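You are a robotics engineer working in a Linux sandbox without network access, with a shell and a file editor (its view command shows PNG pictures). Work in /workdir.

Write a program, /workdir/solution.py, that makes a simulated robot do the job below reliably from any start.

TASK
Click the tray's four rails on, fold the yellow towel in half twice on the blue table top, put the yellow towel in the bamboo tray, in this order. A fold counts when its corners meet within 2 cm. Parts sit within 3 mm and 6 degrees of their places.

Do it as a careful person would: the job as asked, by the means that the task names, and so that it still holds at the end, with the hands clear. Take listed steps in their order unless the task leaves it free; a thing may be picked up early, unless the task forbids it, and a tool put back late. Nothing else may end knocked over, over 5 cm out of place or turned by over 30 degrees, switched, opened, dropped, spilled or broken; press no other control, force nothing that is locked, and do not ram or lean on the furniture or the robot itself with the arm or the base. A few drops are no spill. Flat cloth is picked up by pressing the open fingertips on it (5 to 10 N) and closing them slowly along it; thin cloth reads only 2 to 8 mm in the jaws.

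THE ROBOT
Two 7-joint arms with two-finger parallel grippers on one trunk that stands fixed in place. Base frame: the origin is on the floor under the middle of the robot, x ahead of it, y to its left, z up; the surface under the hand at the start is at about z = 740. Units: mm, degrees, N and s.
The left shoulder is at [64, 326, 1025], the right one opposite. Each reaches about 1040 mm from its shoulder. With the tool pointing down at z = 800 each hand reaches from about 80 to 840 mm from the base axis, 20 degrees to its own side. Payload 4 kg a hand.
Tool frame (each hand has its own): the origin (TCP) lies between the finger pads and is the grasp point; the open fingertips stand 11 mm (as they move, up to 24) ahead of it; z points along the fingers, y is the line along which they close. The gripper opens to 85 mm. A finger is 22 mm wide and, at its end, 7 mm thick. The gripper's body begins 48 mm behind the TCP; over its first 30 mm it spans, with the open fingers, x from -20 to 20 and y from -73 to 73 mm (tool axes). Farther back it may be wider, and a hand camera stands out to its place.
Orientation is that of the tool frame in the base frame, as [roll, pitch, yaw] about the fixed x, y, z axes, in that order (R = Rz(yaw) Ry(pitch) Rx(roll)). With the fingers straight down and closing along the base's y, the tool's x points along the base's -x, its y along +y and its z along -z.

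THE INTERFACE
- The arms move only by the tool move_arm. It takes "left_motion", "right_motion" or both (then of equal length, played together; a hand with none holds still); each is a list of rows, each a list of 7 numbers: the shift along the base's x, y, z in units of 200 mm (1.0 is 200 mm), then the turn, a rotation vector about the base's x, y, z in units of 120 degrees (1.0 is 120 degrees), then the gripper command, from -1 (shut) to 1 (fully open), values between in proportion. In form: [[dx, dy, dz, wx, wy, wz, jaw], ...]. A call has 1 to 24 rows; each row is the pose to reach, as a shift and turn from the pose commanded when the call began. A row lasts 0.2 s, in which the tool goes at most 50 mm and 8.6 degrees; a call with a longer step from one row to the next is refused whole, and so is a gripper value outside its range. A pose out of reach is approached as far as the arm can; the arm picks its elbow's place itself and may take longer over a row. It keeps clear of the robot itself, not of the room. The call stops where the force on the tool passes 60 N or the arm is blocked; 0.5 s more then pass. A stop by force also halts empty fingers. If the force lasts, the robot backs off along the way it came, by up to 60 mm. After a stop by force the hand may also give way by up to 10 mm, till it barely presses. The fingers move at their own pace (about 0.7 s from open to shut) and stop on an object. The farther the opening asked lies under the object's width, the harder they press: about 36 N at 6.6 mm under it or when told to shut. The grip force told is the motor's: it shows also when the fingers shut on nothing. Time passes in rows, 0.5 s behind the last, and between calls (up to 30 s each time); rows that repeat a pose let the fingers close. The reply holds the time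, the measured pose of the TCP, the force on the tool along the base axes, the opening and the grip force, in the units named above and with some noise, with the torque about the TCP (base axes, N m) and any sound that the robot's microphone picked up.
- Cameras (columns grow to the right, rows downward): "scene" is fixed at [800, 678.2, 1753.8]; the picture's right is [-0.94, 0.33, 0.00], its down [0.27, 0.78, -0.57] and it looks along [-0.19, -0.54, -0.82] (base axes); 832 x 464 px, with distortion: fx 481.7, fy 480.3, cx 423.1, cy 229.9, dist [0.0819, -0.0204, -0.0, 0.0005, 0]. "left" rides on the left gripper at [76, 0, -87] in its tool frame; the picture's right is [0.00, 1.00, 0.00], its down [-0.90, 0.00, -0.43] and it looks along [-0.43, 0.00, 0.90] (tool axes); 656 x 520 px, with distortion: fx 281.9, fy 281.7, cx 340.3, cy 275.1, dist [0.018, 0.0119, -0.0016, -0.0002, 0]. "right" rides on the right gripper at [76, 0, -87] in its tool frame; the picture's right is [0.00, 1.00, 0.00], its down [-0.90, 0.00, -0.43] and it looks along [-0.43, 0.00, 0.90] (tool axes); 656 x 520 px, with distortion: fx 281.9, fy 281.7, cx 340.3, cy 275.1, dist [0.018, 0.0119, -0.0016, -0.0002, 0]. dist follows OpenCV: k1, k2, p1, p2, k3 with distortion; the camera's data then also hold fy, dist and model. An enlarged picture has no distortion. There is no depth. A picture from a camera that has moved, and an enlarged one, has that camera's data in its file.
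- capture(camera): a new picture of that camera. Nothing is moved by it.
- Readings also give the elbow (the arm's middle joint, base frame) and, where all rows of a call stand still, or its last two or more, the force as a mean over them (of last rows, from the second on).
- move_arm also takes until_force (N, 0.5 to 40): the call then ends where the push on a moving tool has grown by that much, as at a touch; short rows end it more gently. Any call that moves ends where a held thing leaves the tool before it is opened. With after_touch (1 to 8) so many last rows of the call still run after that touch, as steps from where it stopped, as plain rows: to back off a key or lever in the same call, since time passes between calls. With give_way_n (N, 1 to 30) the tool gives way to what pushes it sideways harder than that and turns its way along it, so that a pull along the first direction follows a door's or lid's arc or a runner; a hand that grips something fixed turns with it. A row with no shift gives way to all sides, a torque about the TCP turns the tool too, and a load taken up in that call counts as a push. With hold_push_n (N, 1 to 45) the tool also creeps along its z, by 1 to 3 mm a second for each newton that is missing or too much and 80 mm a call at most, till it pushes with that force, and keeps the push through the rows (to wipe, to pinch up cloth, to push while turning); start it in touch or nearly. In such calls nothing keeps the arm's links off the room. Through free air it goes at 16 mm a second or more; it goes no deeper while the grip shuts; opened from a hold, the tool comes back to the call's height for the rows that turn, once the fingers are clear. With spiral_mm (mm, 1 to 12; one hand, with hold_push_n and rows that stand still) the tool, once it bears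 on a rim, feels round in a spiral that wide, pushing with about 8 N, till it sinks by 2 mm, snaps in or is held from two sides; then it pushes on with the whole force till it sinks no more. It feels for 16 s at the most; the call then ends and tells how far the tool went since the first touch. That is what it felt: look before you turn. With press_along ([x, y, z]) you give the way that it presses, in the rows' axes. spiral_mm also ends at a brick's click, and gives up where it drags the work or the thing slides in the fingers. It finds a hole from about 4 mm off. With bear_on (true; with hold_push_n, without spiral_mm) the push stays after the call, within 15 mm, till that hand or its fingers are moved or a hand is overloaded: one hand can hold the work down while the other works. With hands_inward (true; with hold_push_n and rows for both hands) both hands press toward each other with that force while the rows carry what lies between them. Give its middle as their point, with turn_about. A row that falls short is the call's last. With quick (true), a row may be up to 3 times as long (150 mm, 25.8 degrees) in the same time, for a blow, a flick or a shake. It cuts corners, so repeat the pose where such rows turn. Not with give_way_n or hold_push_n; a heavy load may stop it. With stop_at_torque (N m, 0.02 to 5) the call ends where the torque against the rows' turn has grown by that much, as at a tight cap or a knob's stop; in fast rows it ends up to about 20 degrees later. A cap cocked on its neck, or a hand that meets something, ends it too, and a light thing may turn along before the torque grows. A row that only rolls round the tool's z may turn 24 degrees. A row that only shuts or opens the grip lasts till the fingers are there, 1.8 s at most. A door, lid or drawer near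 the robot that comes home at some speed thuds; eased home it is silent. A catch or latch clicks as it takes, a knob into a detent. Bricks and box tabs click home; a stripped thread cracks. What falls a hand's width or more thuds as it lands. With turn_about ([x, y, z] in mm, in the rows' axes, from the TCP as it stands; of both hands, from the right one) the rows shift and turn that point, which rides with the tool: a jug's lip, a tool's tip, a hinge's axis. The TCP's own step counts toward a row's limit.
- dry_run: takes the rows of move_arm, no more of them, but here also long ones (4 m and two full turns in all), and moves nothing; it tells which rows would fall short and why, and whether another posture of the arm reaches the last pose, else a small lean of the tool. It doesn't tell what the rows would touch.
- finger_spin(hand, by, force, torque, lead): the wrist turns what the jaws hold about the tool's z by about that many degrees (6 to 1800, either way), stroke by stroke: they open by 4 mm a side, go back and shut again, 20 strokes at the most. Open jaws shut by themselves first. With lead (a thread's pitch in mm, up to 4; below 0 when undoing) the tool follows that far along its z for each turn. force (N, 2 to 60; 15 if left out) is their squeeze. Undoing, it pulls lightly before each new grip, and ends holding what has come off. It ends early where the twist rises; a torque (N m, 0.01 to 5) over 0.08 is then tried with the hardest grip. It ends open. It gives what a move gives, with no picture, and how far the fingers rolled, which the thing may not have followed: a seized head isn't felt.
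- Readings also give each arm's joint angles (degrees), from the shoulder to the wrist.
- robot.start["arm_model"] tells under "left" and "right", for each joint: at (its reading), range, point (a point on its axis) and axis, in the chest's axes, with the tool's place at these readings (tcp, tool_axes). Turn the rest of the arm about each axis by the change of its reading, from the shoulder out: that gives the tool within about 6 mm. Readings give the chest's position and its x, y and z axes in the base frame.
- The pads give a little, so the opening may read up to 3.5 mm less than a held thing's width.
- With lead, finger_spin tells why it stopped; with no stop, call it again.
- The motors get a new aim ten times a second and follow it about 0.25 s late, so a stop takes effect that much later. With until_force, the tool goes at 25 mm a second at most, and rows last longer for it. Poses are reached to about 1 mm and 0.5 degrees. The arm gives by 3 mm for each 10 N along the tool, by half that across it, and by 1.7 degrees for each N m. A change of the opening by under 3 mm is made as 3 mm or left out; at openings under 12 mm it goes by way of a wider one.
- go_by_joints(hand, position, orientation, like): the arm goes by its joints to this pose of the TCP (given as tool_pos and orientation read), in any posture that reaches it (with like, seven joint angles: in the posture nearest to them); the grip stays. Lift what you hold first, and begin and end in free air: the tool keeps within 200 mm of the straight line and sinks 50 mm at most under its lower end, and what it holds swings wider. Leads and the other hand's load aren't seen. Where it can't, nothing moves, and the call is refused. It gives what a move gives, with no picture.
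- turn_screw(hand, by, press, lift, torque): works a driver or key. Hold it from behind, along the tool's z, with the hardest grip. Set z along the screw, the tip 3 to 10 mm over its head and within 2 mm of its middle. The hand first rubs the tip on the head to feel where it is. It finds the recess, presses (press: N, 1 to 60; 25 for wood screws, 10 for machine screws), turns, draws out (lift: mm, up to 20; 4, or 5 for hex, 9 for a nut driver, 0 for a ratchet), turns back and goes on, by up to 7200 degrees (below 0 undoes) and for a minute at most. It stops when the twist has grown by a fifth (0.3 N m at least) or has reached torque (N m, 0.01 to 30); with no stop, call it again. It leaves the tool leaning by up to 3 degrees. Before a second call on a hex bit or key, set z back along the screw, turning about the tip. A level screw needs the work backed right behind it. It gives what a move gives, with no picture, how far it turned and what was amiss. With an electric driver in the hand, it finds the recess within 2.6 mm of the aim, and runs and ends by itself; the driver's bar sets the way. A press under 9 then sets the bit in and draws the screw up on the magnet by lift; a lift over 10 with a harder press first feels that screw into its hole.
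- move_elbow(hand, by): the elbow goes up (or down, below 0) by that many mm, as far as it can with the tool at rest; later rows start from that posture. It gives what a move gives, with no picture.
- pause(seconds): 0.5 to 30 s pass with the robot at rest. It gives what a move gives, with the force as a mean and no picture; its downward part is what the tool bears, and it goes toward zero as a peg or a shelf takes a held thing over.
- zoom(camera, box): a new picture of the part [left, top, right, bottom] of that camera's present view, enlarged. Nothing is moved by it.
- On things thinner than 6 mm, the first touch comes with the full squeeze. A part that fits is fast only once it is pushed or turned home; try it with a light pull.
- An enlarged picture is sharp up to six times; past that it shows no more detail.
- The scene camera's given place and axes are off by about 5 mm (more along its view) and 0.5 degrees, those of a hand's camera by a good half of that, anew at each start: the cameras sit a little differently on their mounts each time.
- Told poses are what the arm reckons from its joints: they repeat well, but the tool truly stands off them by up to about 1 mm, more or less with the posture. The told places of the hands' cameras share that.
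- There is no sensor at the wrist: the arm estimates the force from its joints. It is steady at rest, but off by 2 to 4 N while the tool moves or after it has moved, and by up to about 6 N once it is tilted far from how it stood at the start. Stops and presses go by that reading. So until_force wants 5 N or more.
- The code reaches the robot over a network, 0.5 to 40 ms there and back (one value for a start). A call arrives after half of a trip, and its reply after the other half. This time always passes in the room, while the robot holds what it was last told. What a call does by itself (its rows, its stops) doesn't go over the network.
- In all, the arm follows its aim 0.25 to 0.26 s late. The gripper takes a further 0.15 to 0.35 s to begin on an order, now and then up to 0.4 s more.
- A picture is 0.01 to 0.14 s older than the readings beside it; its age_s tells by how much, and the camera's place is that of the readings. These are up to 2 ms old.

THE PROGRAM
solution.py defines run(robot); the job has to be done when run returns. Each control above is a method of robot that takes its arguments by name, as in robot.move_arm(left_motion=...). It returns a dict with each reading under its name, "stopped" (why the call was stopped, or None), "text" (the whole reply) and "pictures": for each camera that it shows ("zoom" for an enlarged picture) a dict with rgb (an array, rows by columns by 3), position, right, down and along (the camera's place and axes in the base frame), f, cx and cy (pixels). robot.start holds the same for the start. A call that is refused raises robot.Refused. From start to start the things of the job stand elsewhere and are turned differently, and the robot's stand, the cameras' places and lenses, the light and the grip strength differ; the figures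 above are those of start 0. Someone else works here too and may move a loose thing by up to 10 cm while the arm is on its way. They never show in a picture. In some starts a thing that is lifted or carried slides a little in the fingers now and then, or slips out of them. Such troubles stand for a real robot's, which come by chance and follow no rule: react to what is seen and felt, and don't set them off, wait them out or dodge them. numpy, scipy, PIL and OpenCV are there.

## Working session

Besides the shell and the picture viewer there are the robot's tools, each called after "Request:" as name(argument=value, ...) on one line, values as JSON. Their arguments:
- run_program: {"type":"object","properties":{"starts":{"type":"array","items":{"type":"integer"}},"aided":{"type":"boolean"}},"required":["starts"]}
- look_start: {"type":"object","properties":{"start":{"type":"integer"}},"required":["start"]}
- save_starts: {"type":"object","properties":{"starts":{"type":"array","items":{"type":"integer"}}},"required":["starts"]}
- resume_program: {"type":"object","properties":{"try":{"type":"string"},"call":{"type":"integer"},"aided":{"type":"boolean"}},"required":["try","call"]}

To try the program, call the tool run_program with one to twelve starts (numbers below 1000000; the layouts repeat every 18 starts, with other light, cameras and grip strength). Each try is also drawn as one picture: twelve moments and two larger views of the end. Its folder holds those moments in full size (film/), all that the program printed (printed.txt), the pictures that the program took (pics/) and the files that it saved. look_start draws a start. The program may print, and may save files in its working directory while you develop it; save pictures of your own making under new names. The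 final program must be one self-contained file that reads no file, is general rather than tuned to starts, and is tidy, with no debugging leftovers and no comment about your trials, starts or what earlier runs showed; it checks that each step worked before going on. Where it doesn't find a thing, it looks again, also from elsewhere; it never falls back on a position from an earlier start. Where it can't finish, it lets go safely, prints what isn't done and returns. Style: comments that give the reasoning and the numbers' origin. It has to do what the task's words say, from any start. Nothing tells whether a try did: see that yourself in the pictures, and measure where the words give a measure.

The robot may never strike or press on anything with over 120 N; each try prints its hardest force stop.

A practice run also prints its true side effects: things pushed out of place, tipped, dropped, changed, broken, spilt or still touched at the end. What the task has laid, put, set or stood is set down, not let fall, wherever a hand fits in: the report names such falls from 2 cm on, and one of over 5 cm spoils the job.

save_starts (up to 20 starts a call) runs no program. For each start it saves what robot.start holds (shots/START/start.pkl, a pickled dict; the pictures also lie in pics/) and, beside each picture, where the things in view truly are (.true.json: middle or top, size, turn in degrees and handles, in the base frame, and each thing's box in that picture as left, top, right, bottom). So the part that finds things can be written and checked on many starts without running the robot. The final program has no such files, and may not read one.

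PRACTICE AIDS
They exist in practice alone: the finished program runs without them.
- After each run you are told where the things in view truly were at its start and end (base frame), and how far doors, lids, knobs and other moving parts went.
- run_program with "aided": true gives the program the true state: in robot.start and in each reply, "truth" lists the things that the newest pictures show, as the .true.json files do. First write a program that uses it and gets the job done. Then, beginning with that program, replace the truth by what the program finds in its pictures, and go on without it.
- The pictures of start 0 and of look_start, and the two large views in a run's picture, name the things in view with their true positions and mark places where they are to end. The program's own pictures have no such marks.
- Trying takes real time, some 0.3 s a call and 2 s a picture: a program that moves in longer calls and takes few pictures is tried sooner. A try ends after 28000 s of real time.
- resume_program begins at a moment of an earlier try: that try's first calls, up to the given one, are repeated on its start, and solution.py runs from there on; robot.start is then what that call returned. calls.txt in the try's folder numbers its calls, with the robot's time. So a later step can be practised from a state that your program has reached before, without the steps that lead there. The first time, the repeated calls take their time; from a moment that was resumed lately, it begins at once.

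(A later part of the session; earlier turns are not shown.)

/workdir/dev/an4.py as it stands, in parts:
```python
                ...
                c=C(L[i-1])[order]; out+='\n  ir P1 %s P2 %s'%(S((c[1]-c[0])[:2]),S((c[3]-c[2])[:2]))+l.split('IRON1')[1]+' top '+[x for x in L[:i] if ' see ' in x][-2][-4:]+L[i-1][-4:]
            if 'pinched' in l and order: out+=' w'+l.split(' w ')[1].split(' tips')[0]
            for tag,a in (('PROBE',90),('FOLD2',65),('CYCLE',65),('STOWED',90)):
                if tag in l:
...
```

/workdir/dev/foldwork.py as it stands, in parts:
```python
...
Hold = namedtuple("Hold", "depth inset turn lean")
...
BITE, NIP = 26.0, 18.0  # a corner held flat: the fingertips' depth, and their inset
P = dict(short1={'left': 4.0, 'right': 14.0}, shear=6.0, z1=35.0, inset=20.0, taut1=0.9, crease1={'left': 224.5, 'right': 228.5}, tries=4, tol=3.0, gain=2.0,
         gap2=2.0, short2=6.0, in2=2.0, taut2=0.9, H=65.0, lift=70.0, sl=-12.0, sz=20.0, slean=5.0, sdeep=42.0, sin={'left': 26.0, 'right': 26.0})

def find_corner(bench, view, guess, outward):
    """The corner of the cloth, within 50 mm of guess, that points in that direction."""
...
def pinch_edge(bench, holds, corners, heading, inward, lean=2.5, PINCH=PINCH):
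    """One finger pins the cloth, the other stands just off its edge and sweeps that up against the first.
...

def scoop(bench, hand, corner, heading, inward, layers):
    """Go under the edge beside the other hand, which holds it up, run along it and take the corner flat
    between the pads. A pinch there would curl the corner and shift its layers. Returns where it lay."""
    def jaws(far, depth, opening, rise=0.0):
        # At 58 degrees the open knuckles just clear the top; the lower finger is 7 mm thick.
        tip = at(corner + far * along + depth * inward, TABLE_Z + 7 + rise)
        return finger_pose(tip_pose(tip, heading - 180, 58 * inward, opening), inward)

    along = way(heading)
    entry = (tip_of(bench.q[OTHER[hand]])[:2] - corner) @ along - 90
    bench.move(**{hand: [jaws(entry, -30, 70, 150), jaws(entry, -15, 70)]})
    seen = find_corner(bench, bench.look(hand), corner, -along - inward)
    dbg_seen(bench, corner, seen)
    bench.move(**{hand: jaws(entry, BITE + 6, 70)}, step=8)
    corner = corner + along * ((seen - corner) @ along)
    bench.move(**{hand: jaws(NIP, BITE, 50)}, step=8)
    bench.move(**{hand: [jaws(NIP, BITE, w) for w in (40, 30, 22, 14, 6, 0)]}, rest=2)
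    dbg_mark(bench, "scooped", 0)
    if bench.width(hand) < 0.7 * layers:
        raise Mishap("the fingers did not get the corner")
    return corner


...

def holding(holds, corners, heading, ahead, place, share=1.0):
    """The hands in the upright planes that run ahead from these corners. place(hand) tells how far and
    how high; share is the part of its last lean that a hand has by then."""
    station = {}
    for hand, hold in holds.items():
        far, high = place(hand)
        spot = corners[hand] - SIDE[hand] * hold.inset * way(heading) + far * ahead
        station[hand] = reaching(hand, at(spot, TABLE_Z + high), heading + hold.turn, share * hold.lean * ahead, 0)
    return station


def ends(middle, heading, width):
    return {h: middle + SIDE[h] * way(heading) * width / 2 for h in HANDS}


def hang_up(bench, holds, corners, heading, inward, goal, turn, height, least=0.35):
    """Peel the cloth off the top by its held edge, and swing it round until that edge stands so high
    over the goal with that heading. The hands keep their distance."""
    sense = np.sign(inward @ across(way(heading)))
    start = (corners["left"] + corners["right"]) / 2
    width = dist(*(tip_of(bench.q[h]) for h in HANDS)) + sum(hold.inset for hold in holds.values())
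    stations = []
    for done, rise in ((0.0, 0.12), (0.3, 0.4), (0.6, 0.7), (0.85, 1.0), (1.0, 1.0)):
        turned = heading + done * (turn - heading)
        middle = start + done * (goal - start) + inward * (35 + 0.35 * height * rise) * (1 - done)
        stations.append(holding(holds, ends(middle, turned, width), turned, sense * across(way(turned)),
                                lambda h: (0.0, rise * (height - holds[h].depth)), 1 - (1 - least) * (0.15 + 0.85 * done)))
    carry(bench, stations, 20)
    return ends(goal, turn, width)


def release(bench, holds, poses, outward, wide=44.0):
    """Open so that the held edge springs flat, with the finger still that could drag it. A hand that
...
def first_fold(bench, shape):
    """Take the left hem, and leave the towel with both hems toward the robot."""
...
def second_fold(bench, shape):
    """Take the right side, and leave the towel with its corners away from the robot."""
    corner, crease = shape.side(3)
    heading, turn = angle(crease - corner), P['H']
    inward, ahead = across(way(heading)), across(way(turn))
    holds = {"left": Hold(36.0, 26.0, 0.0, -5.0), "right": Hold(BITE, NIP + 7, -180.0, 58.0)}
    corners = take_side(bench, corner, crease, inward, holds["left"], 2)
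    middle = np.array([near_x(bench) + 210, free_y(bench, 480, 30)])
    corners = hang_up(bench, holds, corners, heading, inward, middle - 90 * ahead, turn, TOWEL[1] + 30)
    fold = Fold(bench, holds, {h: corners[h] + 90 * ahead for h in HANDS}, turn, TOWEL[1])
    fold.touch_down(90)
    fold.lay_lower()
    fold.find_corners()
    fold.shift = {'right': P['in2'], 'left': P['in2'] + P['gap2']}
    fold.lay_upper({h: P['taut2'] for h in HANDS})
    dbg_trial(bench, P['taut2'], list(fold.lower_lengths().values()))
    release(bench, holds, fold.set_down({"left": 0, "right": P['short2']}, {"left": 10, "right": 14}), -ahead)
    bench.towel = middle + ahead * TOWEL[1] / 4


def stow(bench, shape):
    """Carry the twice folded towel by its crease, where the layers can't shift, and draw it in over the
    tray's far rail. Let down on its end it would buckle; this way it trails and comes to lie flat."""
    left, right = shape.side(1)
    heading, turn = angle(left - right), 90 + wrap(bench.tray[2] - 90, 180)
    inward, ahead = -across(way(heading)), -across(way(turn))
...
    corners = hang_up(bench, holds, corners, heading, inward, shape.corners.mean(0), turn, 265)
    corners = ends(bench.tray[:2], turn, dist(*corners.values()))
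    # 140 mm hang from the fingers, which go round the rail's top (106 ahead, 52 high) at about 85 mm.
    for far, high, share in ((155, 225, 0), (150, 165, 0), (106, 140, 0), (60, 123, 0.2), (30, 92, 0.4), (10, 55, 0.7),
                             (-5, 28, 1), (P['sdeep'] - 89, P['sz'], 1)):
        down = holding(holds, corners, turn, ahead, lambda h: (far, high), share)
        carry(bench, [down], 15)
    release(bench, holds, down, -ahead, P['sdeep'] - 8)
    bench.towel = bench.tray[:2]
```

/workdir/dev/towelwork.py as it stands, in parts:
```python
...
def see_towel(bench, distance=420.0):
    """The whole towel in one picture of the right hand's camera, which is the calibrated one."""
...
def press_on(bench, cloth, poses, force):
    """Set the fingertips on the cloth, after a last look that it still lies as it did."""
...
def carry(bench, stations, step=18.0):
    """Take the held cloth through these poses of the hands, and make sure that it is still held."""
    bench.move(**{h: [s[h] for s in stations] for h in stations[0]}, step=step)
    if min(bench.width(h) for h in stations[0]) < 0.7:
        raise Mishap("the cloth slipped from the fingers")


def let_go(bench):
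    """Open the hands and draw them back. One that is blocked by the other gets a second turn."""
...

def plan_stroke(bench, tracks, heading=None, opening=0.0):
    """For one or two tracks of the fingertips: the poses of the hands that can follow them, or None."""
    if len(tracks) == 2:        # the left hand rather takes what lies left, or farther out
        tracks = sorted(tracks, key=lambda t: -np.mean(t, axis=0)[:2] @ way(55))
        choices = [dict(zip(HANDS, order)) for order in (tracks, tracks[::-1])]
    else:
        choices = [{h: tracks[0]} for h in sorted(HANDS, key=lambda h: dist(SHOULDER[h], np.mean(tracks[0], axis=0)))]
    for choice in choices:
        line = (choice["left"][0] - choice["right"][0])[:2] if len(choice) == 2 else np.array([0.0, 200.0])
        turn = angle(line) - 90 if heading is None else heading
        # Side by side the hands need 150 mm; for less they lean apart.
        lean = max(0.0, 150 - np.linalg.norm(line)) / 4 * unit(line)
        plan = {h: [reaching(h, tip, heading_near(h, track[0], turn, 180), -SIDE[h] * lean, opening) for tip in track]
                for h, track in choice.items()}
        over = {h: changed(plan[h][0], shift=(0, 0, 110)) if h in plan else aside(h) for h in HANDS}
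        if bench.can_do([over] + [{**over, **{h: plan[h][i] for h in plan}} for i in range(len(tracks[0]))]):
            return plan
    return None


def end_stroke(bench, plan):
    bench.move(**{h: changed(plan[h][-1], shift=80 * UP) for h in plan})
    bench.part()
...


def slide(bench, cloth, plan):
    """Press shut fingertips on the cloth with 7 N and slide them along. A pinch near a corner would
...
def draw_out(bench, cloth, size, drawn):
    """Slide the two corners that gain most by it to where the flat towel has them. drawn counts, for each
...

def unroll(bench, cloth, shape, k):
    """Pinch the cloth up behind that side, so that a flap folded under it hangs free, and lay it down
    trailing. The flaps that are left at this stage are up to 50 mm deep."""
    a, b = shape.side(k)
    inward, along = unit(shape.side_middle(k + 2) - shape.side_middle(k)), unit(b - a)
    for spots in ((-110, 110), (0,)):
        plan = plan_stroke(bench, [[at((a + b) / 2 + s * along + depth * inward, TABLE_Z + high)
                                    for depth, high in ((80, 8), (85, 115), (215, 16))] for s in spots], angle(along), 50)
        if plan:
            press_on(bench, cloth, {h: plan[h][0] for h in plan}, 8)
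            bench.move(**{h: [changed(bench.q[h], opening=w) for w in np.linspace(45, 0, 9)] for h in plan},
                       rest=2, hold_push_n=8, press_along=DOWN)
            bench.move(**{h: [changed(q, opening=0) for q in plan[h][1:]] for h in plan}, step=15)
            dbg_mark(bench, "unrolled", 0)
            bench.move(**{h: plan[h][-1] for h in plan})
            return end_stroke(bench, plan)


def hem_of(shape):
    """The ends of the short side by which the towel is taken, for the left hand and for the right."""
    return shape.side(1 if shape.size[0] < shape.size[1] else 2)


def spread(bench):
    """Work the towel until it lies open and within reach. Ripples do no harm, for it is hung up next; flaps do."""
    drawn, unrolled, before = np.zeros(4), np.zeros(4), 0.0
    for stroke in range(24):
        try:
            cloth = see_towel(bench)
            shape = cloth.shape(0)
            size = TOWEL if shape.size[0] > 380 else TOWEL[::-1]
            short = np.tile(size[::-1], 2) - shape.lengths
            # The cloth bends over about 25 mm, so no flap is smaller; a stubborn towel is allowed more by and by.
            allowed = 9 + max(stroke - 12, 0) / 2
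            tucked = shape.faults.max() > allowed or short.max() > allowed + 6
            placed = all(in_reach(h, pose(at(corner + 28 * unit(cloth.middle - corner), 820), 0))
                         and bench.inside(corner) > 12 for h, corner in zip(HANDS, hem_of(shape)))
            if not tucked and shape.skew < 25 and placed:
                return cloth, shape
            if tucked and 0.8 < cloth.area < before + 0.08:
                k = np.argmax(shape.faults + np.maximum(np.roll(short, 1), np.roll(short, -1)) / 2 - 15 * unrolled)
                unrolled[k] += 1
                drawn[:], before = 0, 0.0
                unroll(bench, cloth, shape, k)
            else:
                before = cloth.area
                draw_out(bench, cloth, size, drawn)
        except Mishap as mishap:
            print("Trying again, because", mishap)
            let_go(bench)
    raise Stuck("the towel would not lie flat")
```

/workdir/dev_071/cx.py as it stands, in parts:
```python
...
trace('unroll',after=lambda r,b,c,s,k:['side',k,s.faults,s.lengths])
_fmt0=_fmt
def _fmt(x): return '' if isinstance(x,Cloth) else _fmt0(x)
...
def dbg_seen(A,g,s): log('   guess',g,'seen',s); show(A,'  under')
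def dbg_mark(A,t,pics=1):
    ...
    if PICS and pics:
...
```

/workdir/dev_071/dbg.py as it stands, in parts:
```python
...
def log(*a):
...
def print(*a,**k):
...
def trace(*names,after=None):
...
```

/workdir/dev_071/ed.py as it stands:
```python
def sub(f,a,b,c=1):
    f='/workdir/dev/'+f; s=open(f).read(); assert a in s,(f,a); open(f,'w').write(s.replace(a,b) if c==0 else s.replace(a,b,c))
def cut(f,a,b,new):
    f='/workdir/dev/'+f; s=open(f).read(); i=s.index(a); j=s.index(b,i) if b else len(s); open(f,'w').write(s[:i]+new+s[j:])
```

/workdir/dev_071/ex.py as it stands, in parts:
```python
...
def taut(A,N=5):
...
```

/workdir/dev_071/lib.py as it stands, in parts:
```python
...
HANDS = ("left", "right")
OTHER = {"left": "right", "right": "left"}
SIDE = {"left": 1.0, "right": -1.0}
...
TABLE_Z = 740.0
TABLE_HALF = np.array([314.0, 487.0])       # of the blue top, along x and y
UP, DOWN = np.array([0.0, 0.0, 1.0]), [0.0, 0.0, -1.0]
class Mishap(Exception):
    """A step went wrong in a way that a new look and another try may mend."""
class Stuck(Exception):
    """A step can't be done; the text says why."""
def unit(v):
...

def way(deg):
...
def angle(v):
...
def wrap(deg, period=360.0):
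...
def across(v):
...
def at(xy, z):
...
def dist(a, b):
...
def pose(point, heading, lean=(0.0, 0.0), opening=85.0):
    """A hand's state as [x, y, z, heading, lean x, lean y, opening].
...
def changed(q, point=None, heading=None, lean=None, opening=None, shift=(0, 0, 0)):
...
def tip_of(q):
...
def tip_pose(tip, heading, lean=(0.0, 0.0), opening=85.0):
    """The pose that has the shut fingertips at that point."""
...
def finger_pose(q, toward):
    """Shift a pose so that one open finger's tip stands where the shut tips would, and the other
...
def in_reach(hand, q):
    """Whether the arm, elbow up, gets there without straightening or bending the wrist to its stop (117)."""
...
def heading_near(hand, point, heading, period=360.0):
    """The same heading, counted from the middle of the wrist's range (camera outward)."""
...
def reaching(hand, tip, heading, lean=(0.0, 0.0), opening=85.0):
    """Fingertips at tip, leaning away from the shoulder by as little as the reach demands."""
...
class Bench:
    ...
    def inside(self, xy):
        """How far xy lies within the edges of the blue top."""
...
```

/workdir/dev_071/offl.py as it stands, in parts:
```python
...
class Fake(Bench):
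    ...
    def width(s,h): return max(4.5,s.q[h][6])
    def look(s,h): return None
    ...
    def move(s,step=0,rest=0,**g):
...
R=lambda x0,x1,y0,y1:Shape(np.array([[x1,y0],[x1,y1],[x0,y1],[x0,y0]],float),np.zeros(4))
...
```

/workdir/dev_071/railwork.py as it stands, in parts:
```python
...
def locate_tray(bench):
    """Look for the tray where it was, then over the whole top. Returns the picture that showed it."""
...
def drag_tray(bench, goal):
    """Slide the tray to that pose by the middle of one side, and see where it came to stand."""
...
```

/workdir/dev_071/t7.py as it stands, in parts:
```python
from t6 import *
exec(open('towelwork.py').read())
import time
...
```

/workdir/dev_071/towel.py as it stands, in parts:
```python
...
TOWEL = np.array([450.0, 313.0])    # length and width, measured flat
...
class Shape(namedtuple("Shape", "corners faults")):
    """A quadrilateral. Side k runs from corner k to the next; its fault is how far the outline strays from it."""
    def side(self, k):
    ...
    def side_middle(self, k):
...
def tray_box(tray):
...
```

```bash
cd /workdir/dev; cat > /tmp/e.py <<'EOF'
exec(open('/workdir/dev/ed.py').read())
sub('towelwork.py','def plan_stroke(bench, tracks, heading=None, opening=0.0):\n    """For one or two tracks of the fingertips: the poses of the hands that can follow them, or None."""',
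 'def plan_stroke(bench, tracks, heading=None, opening=0.0, twist=0.0):\n    """For one or two tracks of the fingertips: the poses of the hands that can follow them, or None.\n    The hands turn by twist on the way."""')
sub('towelwork.py','''        plan = {h: [reaching(h, tip, heading_near(h, track[0], turn, 180), -SIDE[h] * lean, opening) for tip in track]
                for h, track in choice.items()}''','''        plan = {h: [reaching(h, tip, heading_near(h, track[0], turn, 180) + by, -SIDE[h] * lean, opening)
                    for tip, by in zip(track, np.linspace(0, twist, len(track)))] for h, track in choice.items()}''')
cut('towelwork.py','def unroll(','def hem_of(','''def unroll(bench, cloth, shape, k):
    """Slide that side of the cloth inward: a flap folded under it clings to the table and rolls out."""
    a, b = shape.side(k)
    inward, along = unit(shape.side_middle(k + 2) - shape.side_middle(k)), unit(b - a)
    # The flaps that are left at this stage are up to 50 mm deep, and take twice that to roll out.
    for spots in ((-110, 110), (0,)):
        plan = plan_stroke(bench, [[at((a + b) / 2 + s * along + depth * inward, TABLE_Z + 8) for depth in (70, 190)]
                                   for s in spots])
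        if plan:
            return slide(bench, cloth, plan)


def shake_out(bench, cloth, shape, k, span):
    """Pinch the cloth 80 mm behind that side and lift it clear, so that every flap falls open. Then lay
    it down trailing: first the long part, whose full span is given, then the short one the other way."""
    a, b = shape.side(k)
    inward, along = unit(shape.side_middle(k + 2) - shape.side_middle(k)), unit(b - a)
    way_round = ((80, 8), (130, 0.4 * span), (span - 150, span - 70), (-10, 100), (70, 16))
    plan = plan_stroke(bench, [[at(end + depth * inward, TABLE_Z + high) for depth, high in way_round]
                               for end in (a + 45 * along, b - 45 * along)], angle(along), 50)
    if not plan:
        raise Mishap("the towel can't be reached with both hands")
    press_on(bench, cloth, {h: plan[h][0] for h in HANDS}, 8)
    bench.move(**{h: [changed(bench.q[h], opening=w) for w in np.linspace(45, 0, 9)] for h in HANDS},
               rest=2, hold_push_n=8, press_along=DOWN)
    if min(bench.width(h) for h in HANDS) < 0.7:
        raise Mishap("the fingers missed the cloth")
    bench.move(**{h: [changed(q, opening=0) for q in plan[h][1:3]] for h in HANDS}, step=20, rest=5)
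    bench.move(**{h: [changed(q, opening=0) for q in plan[h][3:]] for h in HANDS}, step=15)
    dbg_mark(bench, "shaken", 0)
    bench.move(**{h: plan[h][-1] for h in HANDS})
    end_stroke(bench, plan)


''')
cut('towelwork.py','def spread(',None,'''def spread(bench):
    """Work the towel until it lies open and within reach. Ripples do no harm, for it is hung up next; flaps do."""
    drawn, areas, lifts = np.zeros(4), [], 0        # areas: before each stroke since the towel was last lifted
    for stroke in range(24):
        try:
            cloth = see_towel(bench)
            shape = cloth.shape(0)
            size = TOWEL if shape.size[0] > 380 else TOWEL[::-1]
            short = np.tile(size[::-1], 2) - shape.lengths
            # The cloth bends over about 25 mm, so no flap is smaller; a stubborn towel is allowed more by and by.
            allowed = 9 + max(stroke - 12, 0) / 2
            tucked = shape.faults.max() > allowed or short.max() > allowed + 6
            placed = all(in_reach(h, pose(at(corner + 28 * unit(cloth.middle - corner), 820), 0))
                         and bench.inside(corner) > 12 for h, corner in zip(HANDS, hem_of(shape)))
            if not tucked and shape.skew < 25 and placed:
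                return cloth, shape
            patience = 1 if cloth.area > 0.8 else 4
            if tucked and len(areas) >= patience and cloth.area < areas[-patience] + 0.08:
                drawn[:], areas, lifts = 0, [], lifts + 1
                if P.get('slide_first') and lifts == 1 and cloth.area > 0.8:
                    unroll(bench, cloth, shape, np.argmax(shape.faults + np.maximum(np.roll(short, 1), np.roll(short, -1)) / 2))
                else:
                    k = 2 if (short[1::2].max() > short[::2].max()) != (lifts % 3 == 0) else 1
                    shake_out(bench, cloth, shape, k, size[k % 2])
            else:
                areas.append(cloth.area)
                draw_out(bench, cloth, size, drawn)
        except Mishap as mishap:
            print("Trying again, because", mishap)
            let_go(bench)
    raise Stuck("the towel would not lie flat")
''')
sub('dbg.py',"_fmt0=_fmt","trace('shake_out',after=lambda r,b,c,s,k,n:['side',k,s.faults,s.lengths])\n_fmt0=_fmt")
# --- folds
sub('foldwork.py',"short1={'left': 4.0, 'right': 14.0}","short1={'left': 9.0, 'right': 9.0}")
sub('foldwork.py',"crease1={'left': 224.5, 'right': 228.5}, tries=4","crease1={'left': 226.5, 'right': 226.5}, tries=3")
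sub('foldwork.py',"lift=70.0","lift=80.0, flat=1, rl=20.0")
cut('foldwork.py','def scoop(','def holding(','''def scoop(bench, hand, corner, heading, inward, bite):
    """Go under the edge beside the other hand, which holds it up, run along it and take the corner flat
    between the pads. A pinch there would curl the corner and shift its layers. Returns where it lay."""
    def jaws(far, depth, opening, rise=0.0):
        # At 58 degrees the open knuckles just clear the top; the lower finger is 7 mm thick.
        tip = at(corner + far * along + depth * inward, TABLE_Z + 7 + rise)
        return finger_pose(tip_pose(tip, heading - 180, 58 * inward, opening), inward)

    along = way(heading)
    entry = (tip_of(bench.q[OTHER[hand]])[:2] - corner) @ along - 90
    bench.move(**{hand: [jaws(entry, -30, 70, 150 * (bench.q[hand][2] > 850)), jaws(entry, -15, 70)]})
    seen = find_corner(bench, bench.look(hand), corner, -along - inward)
    dbg_seen(bench, corner, seen)
    bench.move(**{hand: jaws(entry, bite + 6, 70)}, step=8)
    corner = corner + along * ((seen - corner) @ along)
    bench.move(**{hand: jaws(NIP, bite, 50)}, step=8)
    bench.move(**{hand: [jaws(NIP, bite, w) for w in (40, 30, 22, 14, 6, 0)]}, rest=2)
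    dbg_mark(bench, "scooped", 0)
    return corner


def take_side(bench, corner, crease, inward, holds, layers):
    """Take a side of the folded towel: the left hand pinches it near the crease, where the layers can't
    shift, and lifts it; the right hand scoops the loose end. Each layer reads 1.2 mm in the jaws."""
    along = unit(crease - corner)
    crease = pinch_edge(bench, {"left": holds["left"]}, {"left": crease - 8 * along}, angle(along), inward, 1.25 * layers)["left"]
    for attempt, rise in enumerate((P['lift'], 25)):
        carry(bench, [{"left": changed(bench.q["left"], shift=at(-rise / 9 * along, rise))}], 12)
        held = scoop(bench, "right", corner, angle(along), inward, holds["right"].depth)
        if abs(bench.width("right") - 1.2 * layers) < 0.2 * layers or attempt or layers > 2:
            break
        q = finger_pose(changed(bench.q["right"], opening=50), inward)
        bench.move(right=[q, changed(q, shift=at(-65 * inward, 0))], step=10)
    if bench.width("right") < 0.7 * layers:
        raise Mishap("the fingers did not get the corner")
    return {"left": crease, "right": held}


''')
sub('foldwork.py','take_side(bench, corner, crease, inward, holds["left"], 2)','take_side(bench, corner, crease, inward, holds, 2)')
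sub('foldwork.py','''    carry(bench, stations, 20)
''','''    carry(bench, stations, 20)
    bench.move(**stations[-1], rest=8)      # till it has stopped swinging
''')
cut('foldwork.py','def stow(',None,'''def tauten(bench, cloth, corner, crease, inward, behind, by):
    """Hold the crease down with one hand, and stroke the upper layer out toward its corner with the other.
    The fingertip slips once that lies taut."""
    out = unit(corner - crease)
    spots = [[crease + 14 * out] * 2, [corner - behind * out, corner + (by - behind) * out]]
    plan = plan_stroke(bench, [[at(xy + 18 * inward, TABLE_Z + 12) for xy in track] for track in spots])
    if plan:
        slide(bench, cloth, plan)


def shift_towel(bench, cloth, shape, k, middle, twist):
    """Draw the folded towel along by the ends of that side, till it has that middle and is turned by twist.
    Its layers cling to each other more than to the top, so it slides as one piece."""
    a, b = shape.side(k)
    start, along = shape.corners.mean(0), unit(b - a)
    tracks = [[at(start + t * (middle - start), TABLE_Z + 14) + Rotation.from_euler("z", t * twist, degrees=True).apply(at(spot - start, 0))
               for t in (0, 0.5, 1)] for spot in (a + 26 * along + 26 * across(along), b - 26 * along + 26 * across(along))]
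    plan = plan_stroke(bench, tracks, twist=twist)
    if not plan:
        raise Mishap("the towel can't be reached with both hands")
    slide(bench, cloth, plan)
    bench.towel = middle


def stow(bench, shape):
    """Carry the twice folded towel by its crease, where the layers can't shift, and draw it in over the
    tray's far rail. Let down on its end it would buckle; this way it trails and comes to lie flat."""
    left, right = shape.side(1)
    heading, turn = angle(left - right), 90 + wrap(bench.tray[2] - 90, 180)
    inward, ahead = -across(way(heading)), -across(way(turn))
    if P['flat']:
        holds = {"left": Hold(38.0, 26.0, 0.0, P['sl']), "right": Hold(34.0, NIP + 7, -180.0, 58.0)}
        corners = take_side(bench, right, left, inward, holds, 4)
    else:
        holds = {h: Hold(P['sdeep'] - 4, P['sin'][h], 0.0, P['sl']) for h in HANDS}
        corners = pinch_edge(bench, holds, {"left": left, "right": right}, heading, inward, P['slean'], P['sdeep'])
    corners = hang_up(bench, holds, corners, heading, inward, shape.corners.mean(0), turn, 265)
    if P['flat']:
        holds["right"] = holds["right"]._replace(lean=P['rl'])
    corners = ends(bench.tray[:2], turn, dist(*corners.values()))
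    # 140 mm hang from the fingers, which go round the rail's top (106 ahead, 52 high) at about 85 mm.
    for far, high, share in ((155, 225, 0), (150, 165, 0), (106, 140, 0), (60, 123, 0.2), (30, 92, 0.4), (10, 55, 0.7),
                             (-5, 28, 1), (-47, P['sz'], 1)):
        down = holding(holds, corners, turn, ahead, lambda h: (far + holds[h].depth - 38, high), share)
        carry(bench, [down], 15)
    dbg_mark(bench, "down", 0)
    release(bench, holds, down, -ahead, holds["left"].depth - 4)
    bench.towel = bench.tray[:2]
''')
sub('an4.py',"('PROBE',90),","('TAUT2',65),('SHIFTED',90),")
sub('an4.py',"if 'pinched' in l and order:","if ('pinched' in l or 'scooped' in l) and order:")
EOF
python3 /tmp/e.py
cat > x5.py <<'EOF'
def st2(A):
    C=see_towel(A,360); S=C.shape(0); log('FOLD1',S.lengths,S.faults,S.skew)
    if P.get('iron1'):
        c=S.corners
        tauten(A,C,c[2],c[1],unit(c[0]-c[1]),20,16); tauten(A,C,c[3],c[0],unit(c[1]-c[0]),20,16)
        C=see_towel(A,360); S=C.shape(0); log('IRON1',S.lengths,S.faults,S.skew)
    second_fold(A,S)
def st3(A):
    C=see_towel(A,300); S=C.shape(P['H']); log('FOLD2',S.lengths,S.faults,S.skew)
    if P.get('iron2'):
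        c=S.corners; tauten(A,C,c[3],c[2],unit(c[1]-c[2]),28,14)
        C=see_towel(A,300); S=C.shape(P['H']); log('TAUT2',S.lengths,S.faults,S.skew)
    if P['flat']:
        y=min(170,A.table[1]+TABLE_HALF[1]-165)
        shift_towel(A,C,S,3,np.array([651,y]),90-angle(S.corners[1]-S.corners[2]))
        C=see_towel(A,300); S=C.shape(90); log('SHIFTED',S.lengths,S.faults,S.corners.mean(0))
        goal=[570,y-366]
    else: goal=[max(A.table[0]-TABLE_HALF[0]+130,450),-290]
    locate_tray(A); drag_tray(A,np.array([*goal,A.tray[2]+wrap(90-A.tray[2],180)]))
    C=see_towel(A,300)
    stow(A,C.shape(80))
    C=see_towel(A,300); S=C.shape(0); log('STOWED',S.lengths,S.faults,S.corners.mean(0),A.tray)
def towel_stage(A):
    if tray_box(A.tray)[:,1].max()>-225:
        drag_tray(A,np.array([min(A.tray[0],600),-345,A.tray[2]-wrap(A.tray[2],180)]))
    while 1:
        C,S=spread(A); log('SPREAD',S.lengths,S.faults,S.skew)
        try: first_fold(A,S); st2(A); st3(A); return
        except Mishap as e:
            log('MISHAP',_tb.format_exc()[-430:].replace('\n',' '))
            if A.reply['time_s']>P.get('until',0): raise
            let_go(A)
EOF
cat > var.py <<'EOF'
COMMON=dict(until=500,iron1=1,sdeep=54.,slean=4.)
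VARIANTS=[dict(flat=int(i%3!=2),iron2=i%2,slide_first=int(i>=4)) for i in range(6)]
EOF
cat > /tmp/o.py <<'EOF'
__name__='x'
exec(open('/workdir/dev/offl.py').read())
Fake.can_do=lambda s,x:True; Fake.part=lambda s:None
class Cl:
    def has_moved(s,v): return False
B=Fake((621,-65),(570,-196,90)); print('SHAKE'); shake_out(B,Cl(),R(390,703,-165,255),1,450)
print('SHAKE2'); shake_out(B,Cl(),R(390,703,-165,255),2,313)
m=np.array([527,65]);S=R(-116,116,-81,81); S=Shape(m+S.corners@np.array([way(P['H']),way(P['H']+90)]),S.faults)
print('SHIFT'); shift_towel(B,Cl(),S,3,np.array([651,170]),25)
S=R(-116,116,-81,81); S=Shape([651,170]+S.corners@np.array([way(90),way(180)]),S.faults); print('STOW'); stow(B,S)
EOF
python3 /tmp/o.py; ./b.sh cx.py x5.py var.py m3.py
```

```text
SHAKE
 658  175 118 h   0 l  0   0 sp635 b 69 r  14| 435  175 118 h   0 l  0   0 sp645 b 71 r -53 gap 92
 658  175   8 h   0 l  0   0 sp615 b 56 r  14| 435  175   8 h   0 l  0   0 sp626 b 58 r -53 gap 132
 658  125 180 h   0 l  0   0 sp667 b 81 r  18| 435  125 180 h   0 l  0   0 sp627 b 74 r -50 gap 79
 658  -45 380 h   0 l 18 -11 sp703 b 83 r  31| 435  -45 380 h   0 l  0   0 sp632 b 96 r -37 gap 118
 658  265 100 h   0 l  0   0 sp615 b 64 r   5| 435  265 100 h   0 l  1   1 sp702 b 80 r -57 gap 102
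 658  185  16 h   0 l  0   0 sp613 b 56 r  13| 435  185  16 h   0 l  0   0 sp634 b 60 r -54 gap 130
 658  185  16 h   0 l  0   0 sp613 b 56 r  13| 435  185  16 h   0 l  0   0 sp634 b 60 r -54 gap 130
 658  185  96 h   0 l  0   0 sp627 b 66 r  13| 435  185  96 h   0 l  0   0 sp647 b 69 r -54 gap 100
 658  185  96 h   0 l  0   0 sp627 b 66 r  13| 435  185  96 h   0 l  0   0 sp647 b 69 r -54 gap 100
SHAKE2
 470  210 118 h -90 l  0   0 sp454 b 48 r -74| 470 -120 118 h  90 l  0   0 sp484 b 51 r  63 gap 330
 470  210   8 h -90 l  0   0 sp426 b 30 r -74| 470 -120   8 h  90 l  0   0 sp458 b 34 r  63 gap 330
 520  210 125 h -90 l  0   0 sp501 b 53 r -75| 520 -120 125 h  90 l  0   0 sp529 b 56 r  65 gap 330
 553  210 243 h -90 l  0   0 sp581 b 75 r -76| 553 -120 243 h  90 l  0   0 sp605 b 78 r  67 gap 330
 380  210 100 h -90 l  0   0 sp368 b 38 r -69| 380 -120 100 h  90 l  0   0 sp405 b 41 r  56 gap 330
 460  210  16 h -90 l  0   0 sp417 b 30 r -73| 460 -120  16 h  90 l  0   0 sp451 b 34 r  62 gap 330
 460  210  16 h -90 l  0   0 sp417 b 30 r -73| 460 -120  16 h  90 l  0   0 sp451 b 34 r  62 gap 330
 460  210  96 h -90 l  0   0 sp437 b 43 r -73| 460 -120  96 h  90 l  0   0 sp469 b 46 r  62 gap 330
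 460  210  96 h -90 l  0   0 sp437 b 43 r -73| 460 -120  96 h  90 l  0   0 sp469 b 46 r  62 gap 330
SHIFT
UNDEFINED tauten st2
UNDEFINED tauten st2
UNDEFINED tauten st3
UNDEFINED shift_towel st3
NO KEY flat
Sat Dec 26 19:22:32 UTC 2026Traceback (most recent call last):
  File "/tmp/e.py", line 74, in <module>
    sub('dbg.py',"_fmt0=_fmt","trace('shake_out',after=lambda r,b,c,s,k,n:['side',k,s.faults,s.lengths])\n_fmt0=_fmt")
    ~~~^^^^^^^^^^^^^^^^^^^^^^^^^^^^^^^^^^^^^^^^^^^^^^^^^^^^^^^^^^^^^^^^^^^^^^^^^^^^^^^^^^^^^^^^^^^^^^^^^^^^^^^^^^^^^^^
  File "<string>", line 2, in sub
AssertionError: ('/workdir/dev/dbg.py', '_fmt0=_fmt')
Traceback (most recent call last):
  File "/tmp/o.py", line 9, in <module>
    print('SHIFT'); shift_towel(B,Cl(),S,3,np.array([651,170]),25)
                    ^^^^^^^^^^^
NameError: name 'shift_towel' is not defined
```

```bash
cd /workdir/dev; ls -la; cat -n /tmp/e.py | sed -n 60,260p; grep -n "_fmt" *.py | head
```

```text
total 348
drwxr-xr-x 3 agent agent  4096 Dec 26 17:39 .
drwxr-xr-x 8 agent agent  4096 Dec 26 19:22 ..
-rw-r--r-- 1 agent agent  1218 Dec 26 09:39 an1.py
-rw-r--r-- 1 agent agent   916 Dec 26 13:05 an2.py
-rw-r--r-- 1 agent agent  1243 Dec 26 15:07 an3.py
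-rw-r--r-- 1 agent agent  1953 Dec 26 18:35 an4.py
-rw-r--r-- 1 agent agent  1296 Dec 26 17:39 an5.py
-rwxr-xr-x 1 agent agent   251 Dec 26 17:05 b.sh
-rw-r--r-- 1 agent agent   741 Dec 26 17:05 chk.py
-rw-r--r-- 1 agent agent   645 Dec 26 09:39 crop.py
-rw-r--r-- 1 agent agent  3124 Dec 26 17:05 cx.py
-rw-r--r-- 1 agent agent   169 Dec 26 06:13 d24.py
-rw-r--r-- 1 agent agent  3673 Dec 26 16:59 dbg.py
-rw-r--r-- 1 agent agent  1082 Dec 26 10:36 ds.py
-rw-r--r-- 1 agent agent  3040 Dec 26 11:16 e1.py
-rw-r--r-- 1 agent agent  1383 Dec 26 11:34 e2.py
-rw-r--r-- 1 agent agent  7229 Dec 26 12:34 e3.py
-rw-r--r-- 1 agent agent  3196 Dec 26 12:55 e4.py
-rw-r--r-- 1 agent agent   293 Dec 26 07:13 ed.py
-rw-r--r-- 1 agent agent  7304 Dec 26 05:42 ex.py
-rw-r--r-- 1 agent agent 14625 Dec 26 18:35 foldwork.py
-rw-r--r-- 1 agent agent   979 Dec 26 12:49 layouts.pkl
-rw-r--r-- 1 agent agent   462 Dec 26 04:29 ld.py
-rw-r--r-- 1 agent agent 18646 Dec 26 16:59 lib.py
-rw-r--r-- 1 agent agent   421 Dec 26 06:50 m1.py
-rw-r--r-- 1 agent agent   154 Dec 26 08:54 m2.py
-rw-r--r-- 1 agent agent   603 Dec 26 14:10 m3.py
-rw-r--r-- 1 agent agent   658 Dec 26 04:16 mont.py
-rw-r--r-- 1 agent agent   747 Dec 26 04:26 off.py
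-rw-r--r-- 1 agent agent  2162 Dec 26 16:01 offl.py
drwxr-xr-x 2 agent agent  4096 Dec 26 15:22 old
-rw-r--r-- 1 agent agent   365 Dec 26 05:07 ortho.py
-rwxr-xr-x 1 agent agent   285 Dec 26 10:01 q.sh
-rw-r--r-- 1 agent agent     0 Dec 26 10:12 queue
-rw-r--r-- 1 agent agent  7921 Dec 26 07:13 rails.py
-rw-r--r-- 1 agent agent 17922 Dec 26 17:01 railwork.py
-rw-r--r-- 1 agent agent   671 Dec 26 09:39 rows.py
-rwxr-xr-x 1 agent agent   356 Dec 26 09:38 s.sh
-rwxr-xr-x 1 agent agent   523 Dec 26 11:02 sum.sh
-rw-r--r-- 1 agent agent   330 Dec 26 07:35 t1.py
-rw-r--r-- 1 agent agent   644 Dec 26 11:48 t10.py
-rw-r--r-- 1 agent agent   874 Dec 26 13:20 t11.py
-rw-r--r-- 1 agent agent   412 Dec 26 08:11 t2.py
-rw-r--r-- 1 agent agent  1720 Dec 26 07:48 t3.py
-rw-r--r-- 1 agent agent   351 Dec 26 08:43 t4.py
-rw-r--r-- 1 agent agent   627 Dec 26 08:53 t5.py
-rw-r--r-- 1 agent agent  1215 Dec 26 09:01 t6.py
-rw-r--r-- 1 agent agent   477 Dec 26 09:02 t7.py
-rw-r--r-- 1 agent agent   764 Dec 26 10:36 t8.py
-rw-r--r-- 1 agent agent   475 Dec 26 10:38 t9.py
-rw-r--r-- 1 agent agent   761 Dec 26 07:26 t_inhand.py
-rw-r--r-- 1 agent agent   137 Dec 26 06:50 t_inhand2.py
-rw-r--r-- 1 agent agent  1168 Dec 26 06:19 t_rails.py
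-rw-r--r-- 1 agent agent  1572 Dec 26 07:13 t_roll.py
-rw-r--r-- 1 agent agent   588 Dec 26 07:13 t_roll2.py
-rw-r--r-- 1 agent agent  5701 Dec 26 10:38 towel.py
-rw-r--r-- 1 agent agent 11595 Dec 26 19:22 towelwork.py
-rw-r--r-- 1 agent agent  4844 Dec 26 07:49 tray.py
-rwxr-xr-x 1 agent agent   388 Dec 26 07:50 v.sh
-rw-r--r-- 1 agent agent   134 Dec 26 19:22 var.py
-rw-r--r-- 1 agent agent   687 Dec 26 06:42 x1.py
-rw-r--r-- 1 agent agent  1041 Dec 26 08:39 x2.py
-rw-r--r-- 1 agent agent  1040 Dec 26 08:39 x3.py
-rw-r--r-- 1 agent agent  1402 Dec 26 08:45 x4.py
-rw-r--r-- 1 agent agent  1607 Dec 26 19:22 x5.py
-rw-r--r-- 1 agent agent  1383 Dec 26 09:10 x6.py
-rw-r--r-- 1 agent agent  1831 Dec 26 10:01 x7.py
-rw-r--r-- 1 agent agent   895 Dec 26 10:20 x8.py
-rw-r--r-- 1 agent agent   313 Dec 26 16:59 x9.py
-rw-r--r-- 1 agent agent   814 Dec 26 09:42 xq.py
    60	                drawn[:], areas, lifts = 0, [], lifts + 1
    61	                if P.get('slide_first') and lifts == 1 and cloth.area > 0.8:
    62	                    unroll(bench, cloth, shape, np.argmax(shape.faults + np.maximum(np.roll(short, 1), np.roll(short, -1)) / 2))
    63	                else:
    64	                    k = 2 if (short[1::2].max() > short[::2].max()) != (lifts % 3 == 0) else 1
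    65	                    shake_out(bench, cloth, shape, k, size[k % 2])
    66	            else:
    67	                areas.append(cloth.area)
    68	                draw_out(bench, cloth, size, drawn)
    69	        except Mishap as mishap:
    70	            print("Trying again, because", mishap)
    71	            let_go(bench)
    72	    raise Stuck("the towel would not lie flat")
    73	''')
    74	sub('dbg.py',"_fmt0=_fmt","trace('shake_out',after=lambda r,b,c,s,k,n:['side',k,s.faults,s.lengths])\n_fmt0=_fmt")
    75	# --- folds
    76	sub('foldwork.py',"short1={'left': 4.0, 'right': 14.0}","short1={'left': 9.0, 'right': 9.0}")
    77	sub('foldwork.py',"crease1={'left': 224.5, 'right': 228.5}, tries=4","crease1={'left': 226.5, 'right': 226.5}, tries=3")
    78	sub('foldwork.py',"lift=70.0","lift=80.0, flat=1, rl=20.0")
    79	cut('foldwork.py','def scoop(','def holding(','''def scoop(bench, hand, corner, heading, inward, bite):
    80	    """Go under the edge beside the other hand, which holds it up, run along it and take the corner flat
    81	    between the pads. A pinch there would curl the corner and shift its layers. Returns where it lay."""
    82	    def jaws(far, depth, opening, rise=0.0):
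    83	        # At 58 degrees the open knuckles just clear the top; the lower finger is 7 mm thick.
    84	        tip = at(corner + far * along + depth * inward, TABLE_Z + 7 + rise)
    85	        return finger_pose(tip_pose(tip, heading - 180, 58 * inward, opening), inward)
    86	
    87	    along = way(heading)
    88	    entry = (tip_of(bench.q[OTHER[hand]])[:2] - corner) @ along - 90
    89	    bench.move(**{hand: [jaws(entry, -30, 70, 150 * (bench.q[hand][2] > 850)), jaws(entry, -15, 70)]})
    90	    seen = find_corner(bench, bench.look(hand), corner, -along - inward)
    91	    dbg_seen(bench, corner, seen)
    92	    bench.move(**{hand: jaws(entry, bite + 6, 70)}, step=8)
    93	    corner = corner + along * ((seen - corner) @ along)
    94	    bench.move(**{hand: jaws(NIP, bite, 50)}, step=8)
    95	    bench.move(**{hand: [jaws(NIP, bite, w) for w in (40, 30, 22, 14, 6, 0)]}, rest=2)
    96	    dbg_mark(bench, "scooped", 0)
    97	    return corner
    98	
    99	
   100	def take_side(bench, corner, crease, inward, holds, layers):
   101	    """Take a side of the folded towel: the left hand pinches it near the crease, where the layers can't
   102	    shift, and lifts it; the right hand scoops the loose end. Each layer reads 1.2 mm in the jaws."""
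   103	    along = unit(crease - corner)
   104	    crease = pinch_edge(bench, {"left": holds["left"]}, {"left": crease - 8 * along}, angle(along), inward, 1.25 * layers)["left"]
   105	    for attempt, rise in enumerate((P['lift'], 25)):
   106	        carry(bench, [{"left": changed(bench.q["left"], shift=at(-rise / 9 * along, rise))}], 12)
   107	        held = scoop(bench, "right", corner, angle(along), inward, holds["right"].depth)
   108	        if abs(bench.width("right") - 1.2 * layers) < 0.2 * layers or attempt or layers > 2:
   109	            break
   110	        q = finger_pose(changed(bench.q["right"], opening=50), inward)
   111	        bench.move(right=[q, changed(q, shift=at(-65 * inward, 0))], step=10)
   112	    if bench.width("right") < 0.7 * layers:
   113	        raise Mishap("the fingers did not get the corner")
   114	    return {"left": crease, "right": held}
   115	
   116	
   117	''')
   118	sub('foldwork.py','take_side(bench, corner, crease, inward, holds["left"], 2)','take_side(bench, corner, crease, inward, holds, 2)')
   119	sub('foldwork.py','''    carry(bench, stations, 20)
   120	''','''    carry(bench, stations, 20)
   121	    bench.move(**stations[-1], rest=8)      # till it has stopped swinging
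   122	''')
   123	cut('foldwork.py','def stow(',None,'''def tauten(bench, cloth, corner, crease, inward, behind, by):
   124	    """Hold the crease down with one hand, and stroke the upper layer out toward its corner with the other.
   125	    The fingertip slips once that lies taut."""
   126	    out = unit(corner - crease)
   127	    spots = [[crease + 14 * out] * 2, [corner - behind * out, corner + (by - behind) * out]]
   128	    plan = plan_stroke(bench, [[at(xy + 18 * inward, TABLE_Z + 12) for xy in track] for track in spots])
   129	    if plan:
   130	        slide(bench, cloth, plan)
   131	
   132	
   133	def shift_towel(bench, cloth, shape, k, middle, twist):
   134	    """Draw the folded towel along by the ends of that side, till it has that middle and is turned by twist.
   135	    Its layers cling to each other more than to the top, so it slides as one piece."""
   136	    a, b = shape.side(k)
   137	    start, along = shape.corners.mean(0), unit(b - a)
   138	    tracks = [[at(start + t * (middle - start), TABLE_Z + 14) + Rotation.from_euler("z", t * twist, degrees=True).apply(at(spot - start, 0))
   139	               for t in (0, 0.5, 1)] for spot in (a + 26 * along + 26 * across(along), b - 26 * along + 26 * across(along))]
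   140	    plan = plan_stroke(bench, tracks, twist=twist)
   141	    if not plan:
   142	        raise Mishap("the towel can't be reached with both hands")
   143	    slide(bench, cloth, plan)
   144	    bench.towel = middle
   145	
   146	
   147	def stow(bench, shape):
   148	    """Carry the twice folded towel by its crease, where the layers can't shift, and draw it in over the
   149	    tray's far rail. Let down on its end it would buckle; this way it trails and comes to lie flat."""
   150	    left, right = shape.side(1)
   151	    heading, turn = angle(left - right), 90 + wrap(bench.tray[2] - 90, 180)
   152	    inward, ahead = -across(way(heading)), -across(way(turn))
   153	    if P['flat']:
   154	        holds = {"left": Hold(38.0, 26.0, 0.0, P['sl']), "right": Hold(34.0, NIP + 7, -180.0, 58.0)}
   155	        corners = take_side(bench, right, left, inward, holds, 4)
   156	    else:
   157	        holds = {h: Hold(P['sdeep'] - 4, P['sin'][h], 0.0, P['sl']) for h in HANDS}
   158	        corners = pinch_edge(bench, holds, {"left": left, "right": right}, heading, inward, P['slean'], P['sdeep'])
   159	    corners = hang_up(bench, holds, corners, heading, inward, shape.corners.mean(0), turn, 265)
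   160	    if P['flat']:
   161	        holds["right"] = holds["right"]._replace(lean=P['rl'])
   162	    corners = ends(bench.tray[:2], turn, dist(*corners.values()))
   163	    # 140 mm hang from the fingers, which go round the rail's top (106 ahead, 52 high) at about 85 mm.
   164	    for far, high, share in ((155, 225, 0), (150, 165, 0), (106, 140, 0), (60, 123, 0.2), (30, 92, 0.4), (10, 55, 0.7),
   165	                             (-5, 28, 1), (-47, P['sz'], 1)):
   166	        down = holding(holds, corners, turn, ahead, lambda h: (far + holds[h].depth - 38, high), share)
   167	        carry(bench, [down], 15)
   168	    dbg_mark(bench, "down", 0)
   169	    release(bench, holds, down, -ahead, holds["left"].depth - 4)
   170	    bench.towel = bench.tray[:2]
   171	''')
   172	sub('an4.py',"('PROBE',90),","('TAUT2',65),('SHIFTED',90),")
   173	sub('an4.py',"if 'pinched' in l and order:","if ('pinched' in l or 'scooped' in l) and order:")
cx.py:35:_fmt0=_fmt
cx.py:36:def _fmt(x): return '' if isinstance(x,Cloth) else _fmt0(x)
dbg.py:9:        print(f'[{_N[0]} {t:.0f}s]',*[_fmt(x) for x in a], file=_LOG, flush=True)
dbg.py:10:def _fmt(x):
dbg.py:12:    if isinstance(x,(tuple,list)): return '('+' '.join(str(_fmt(y)) for y in x)+')'
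```

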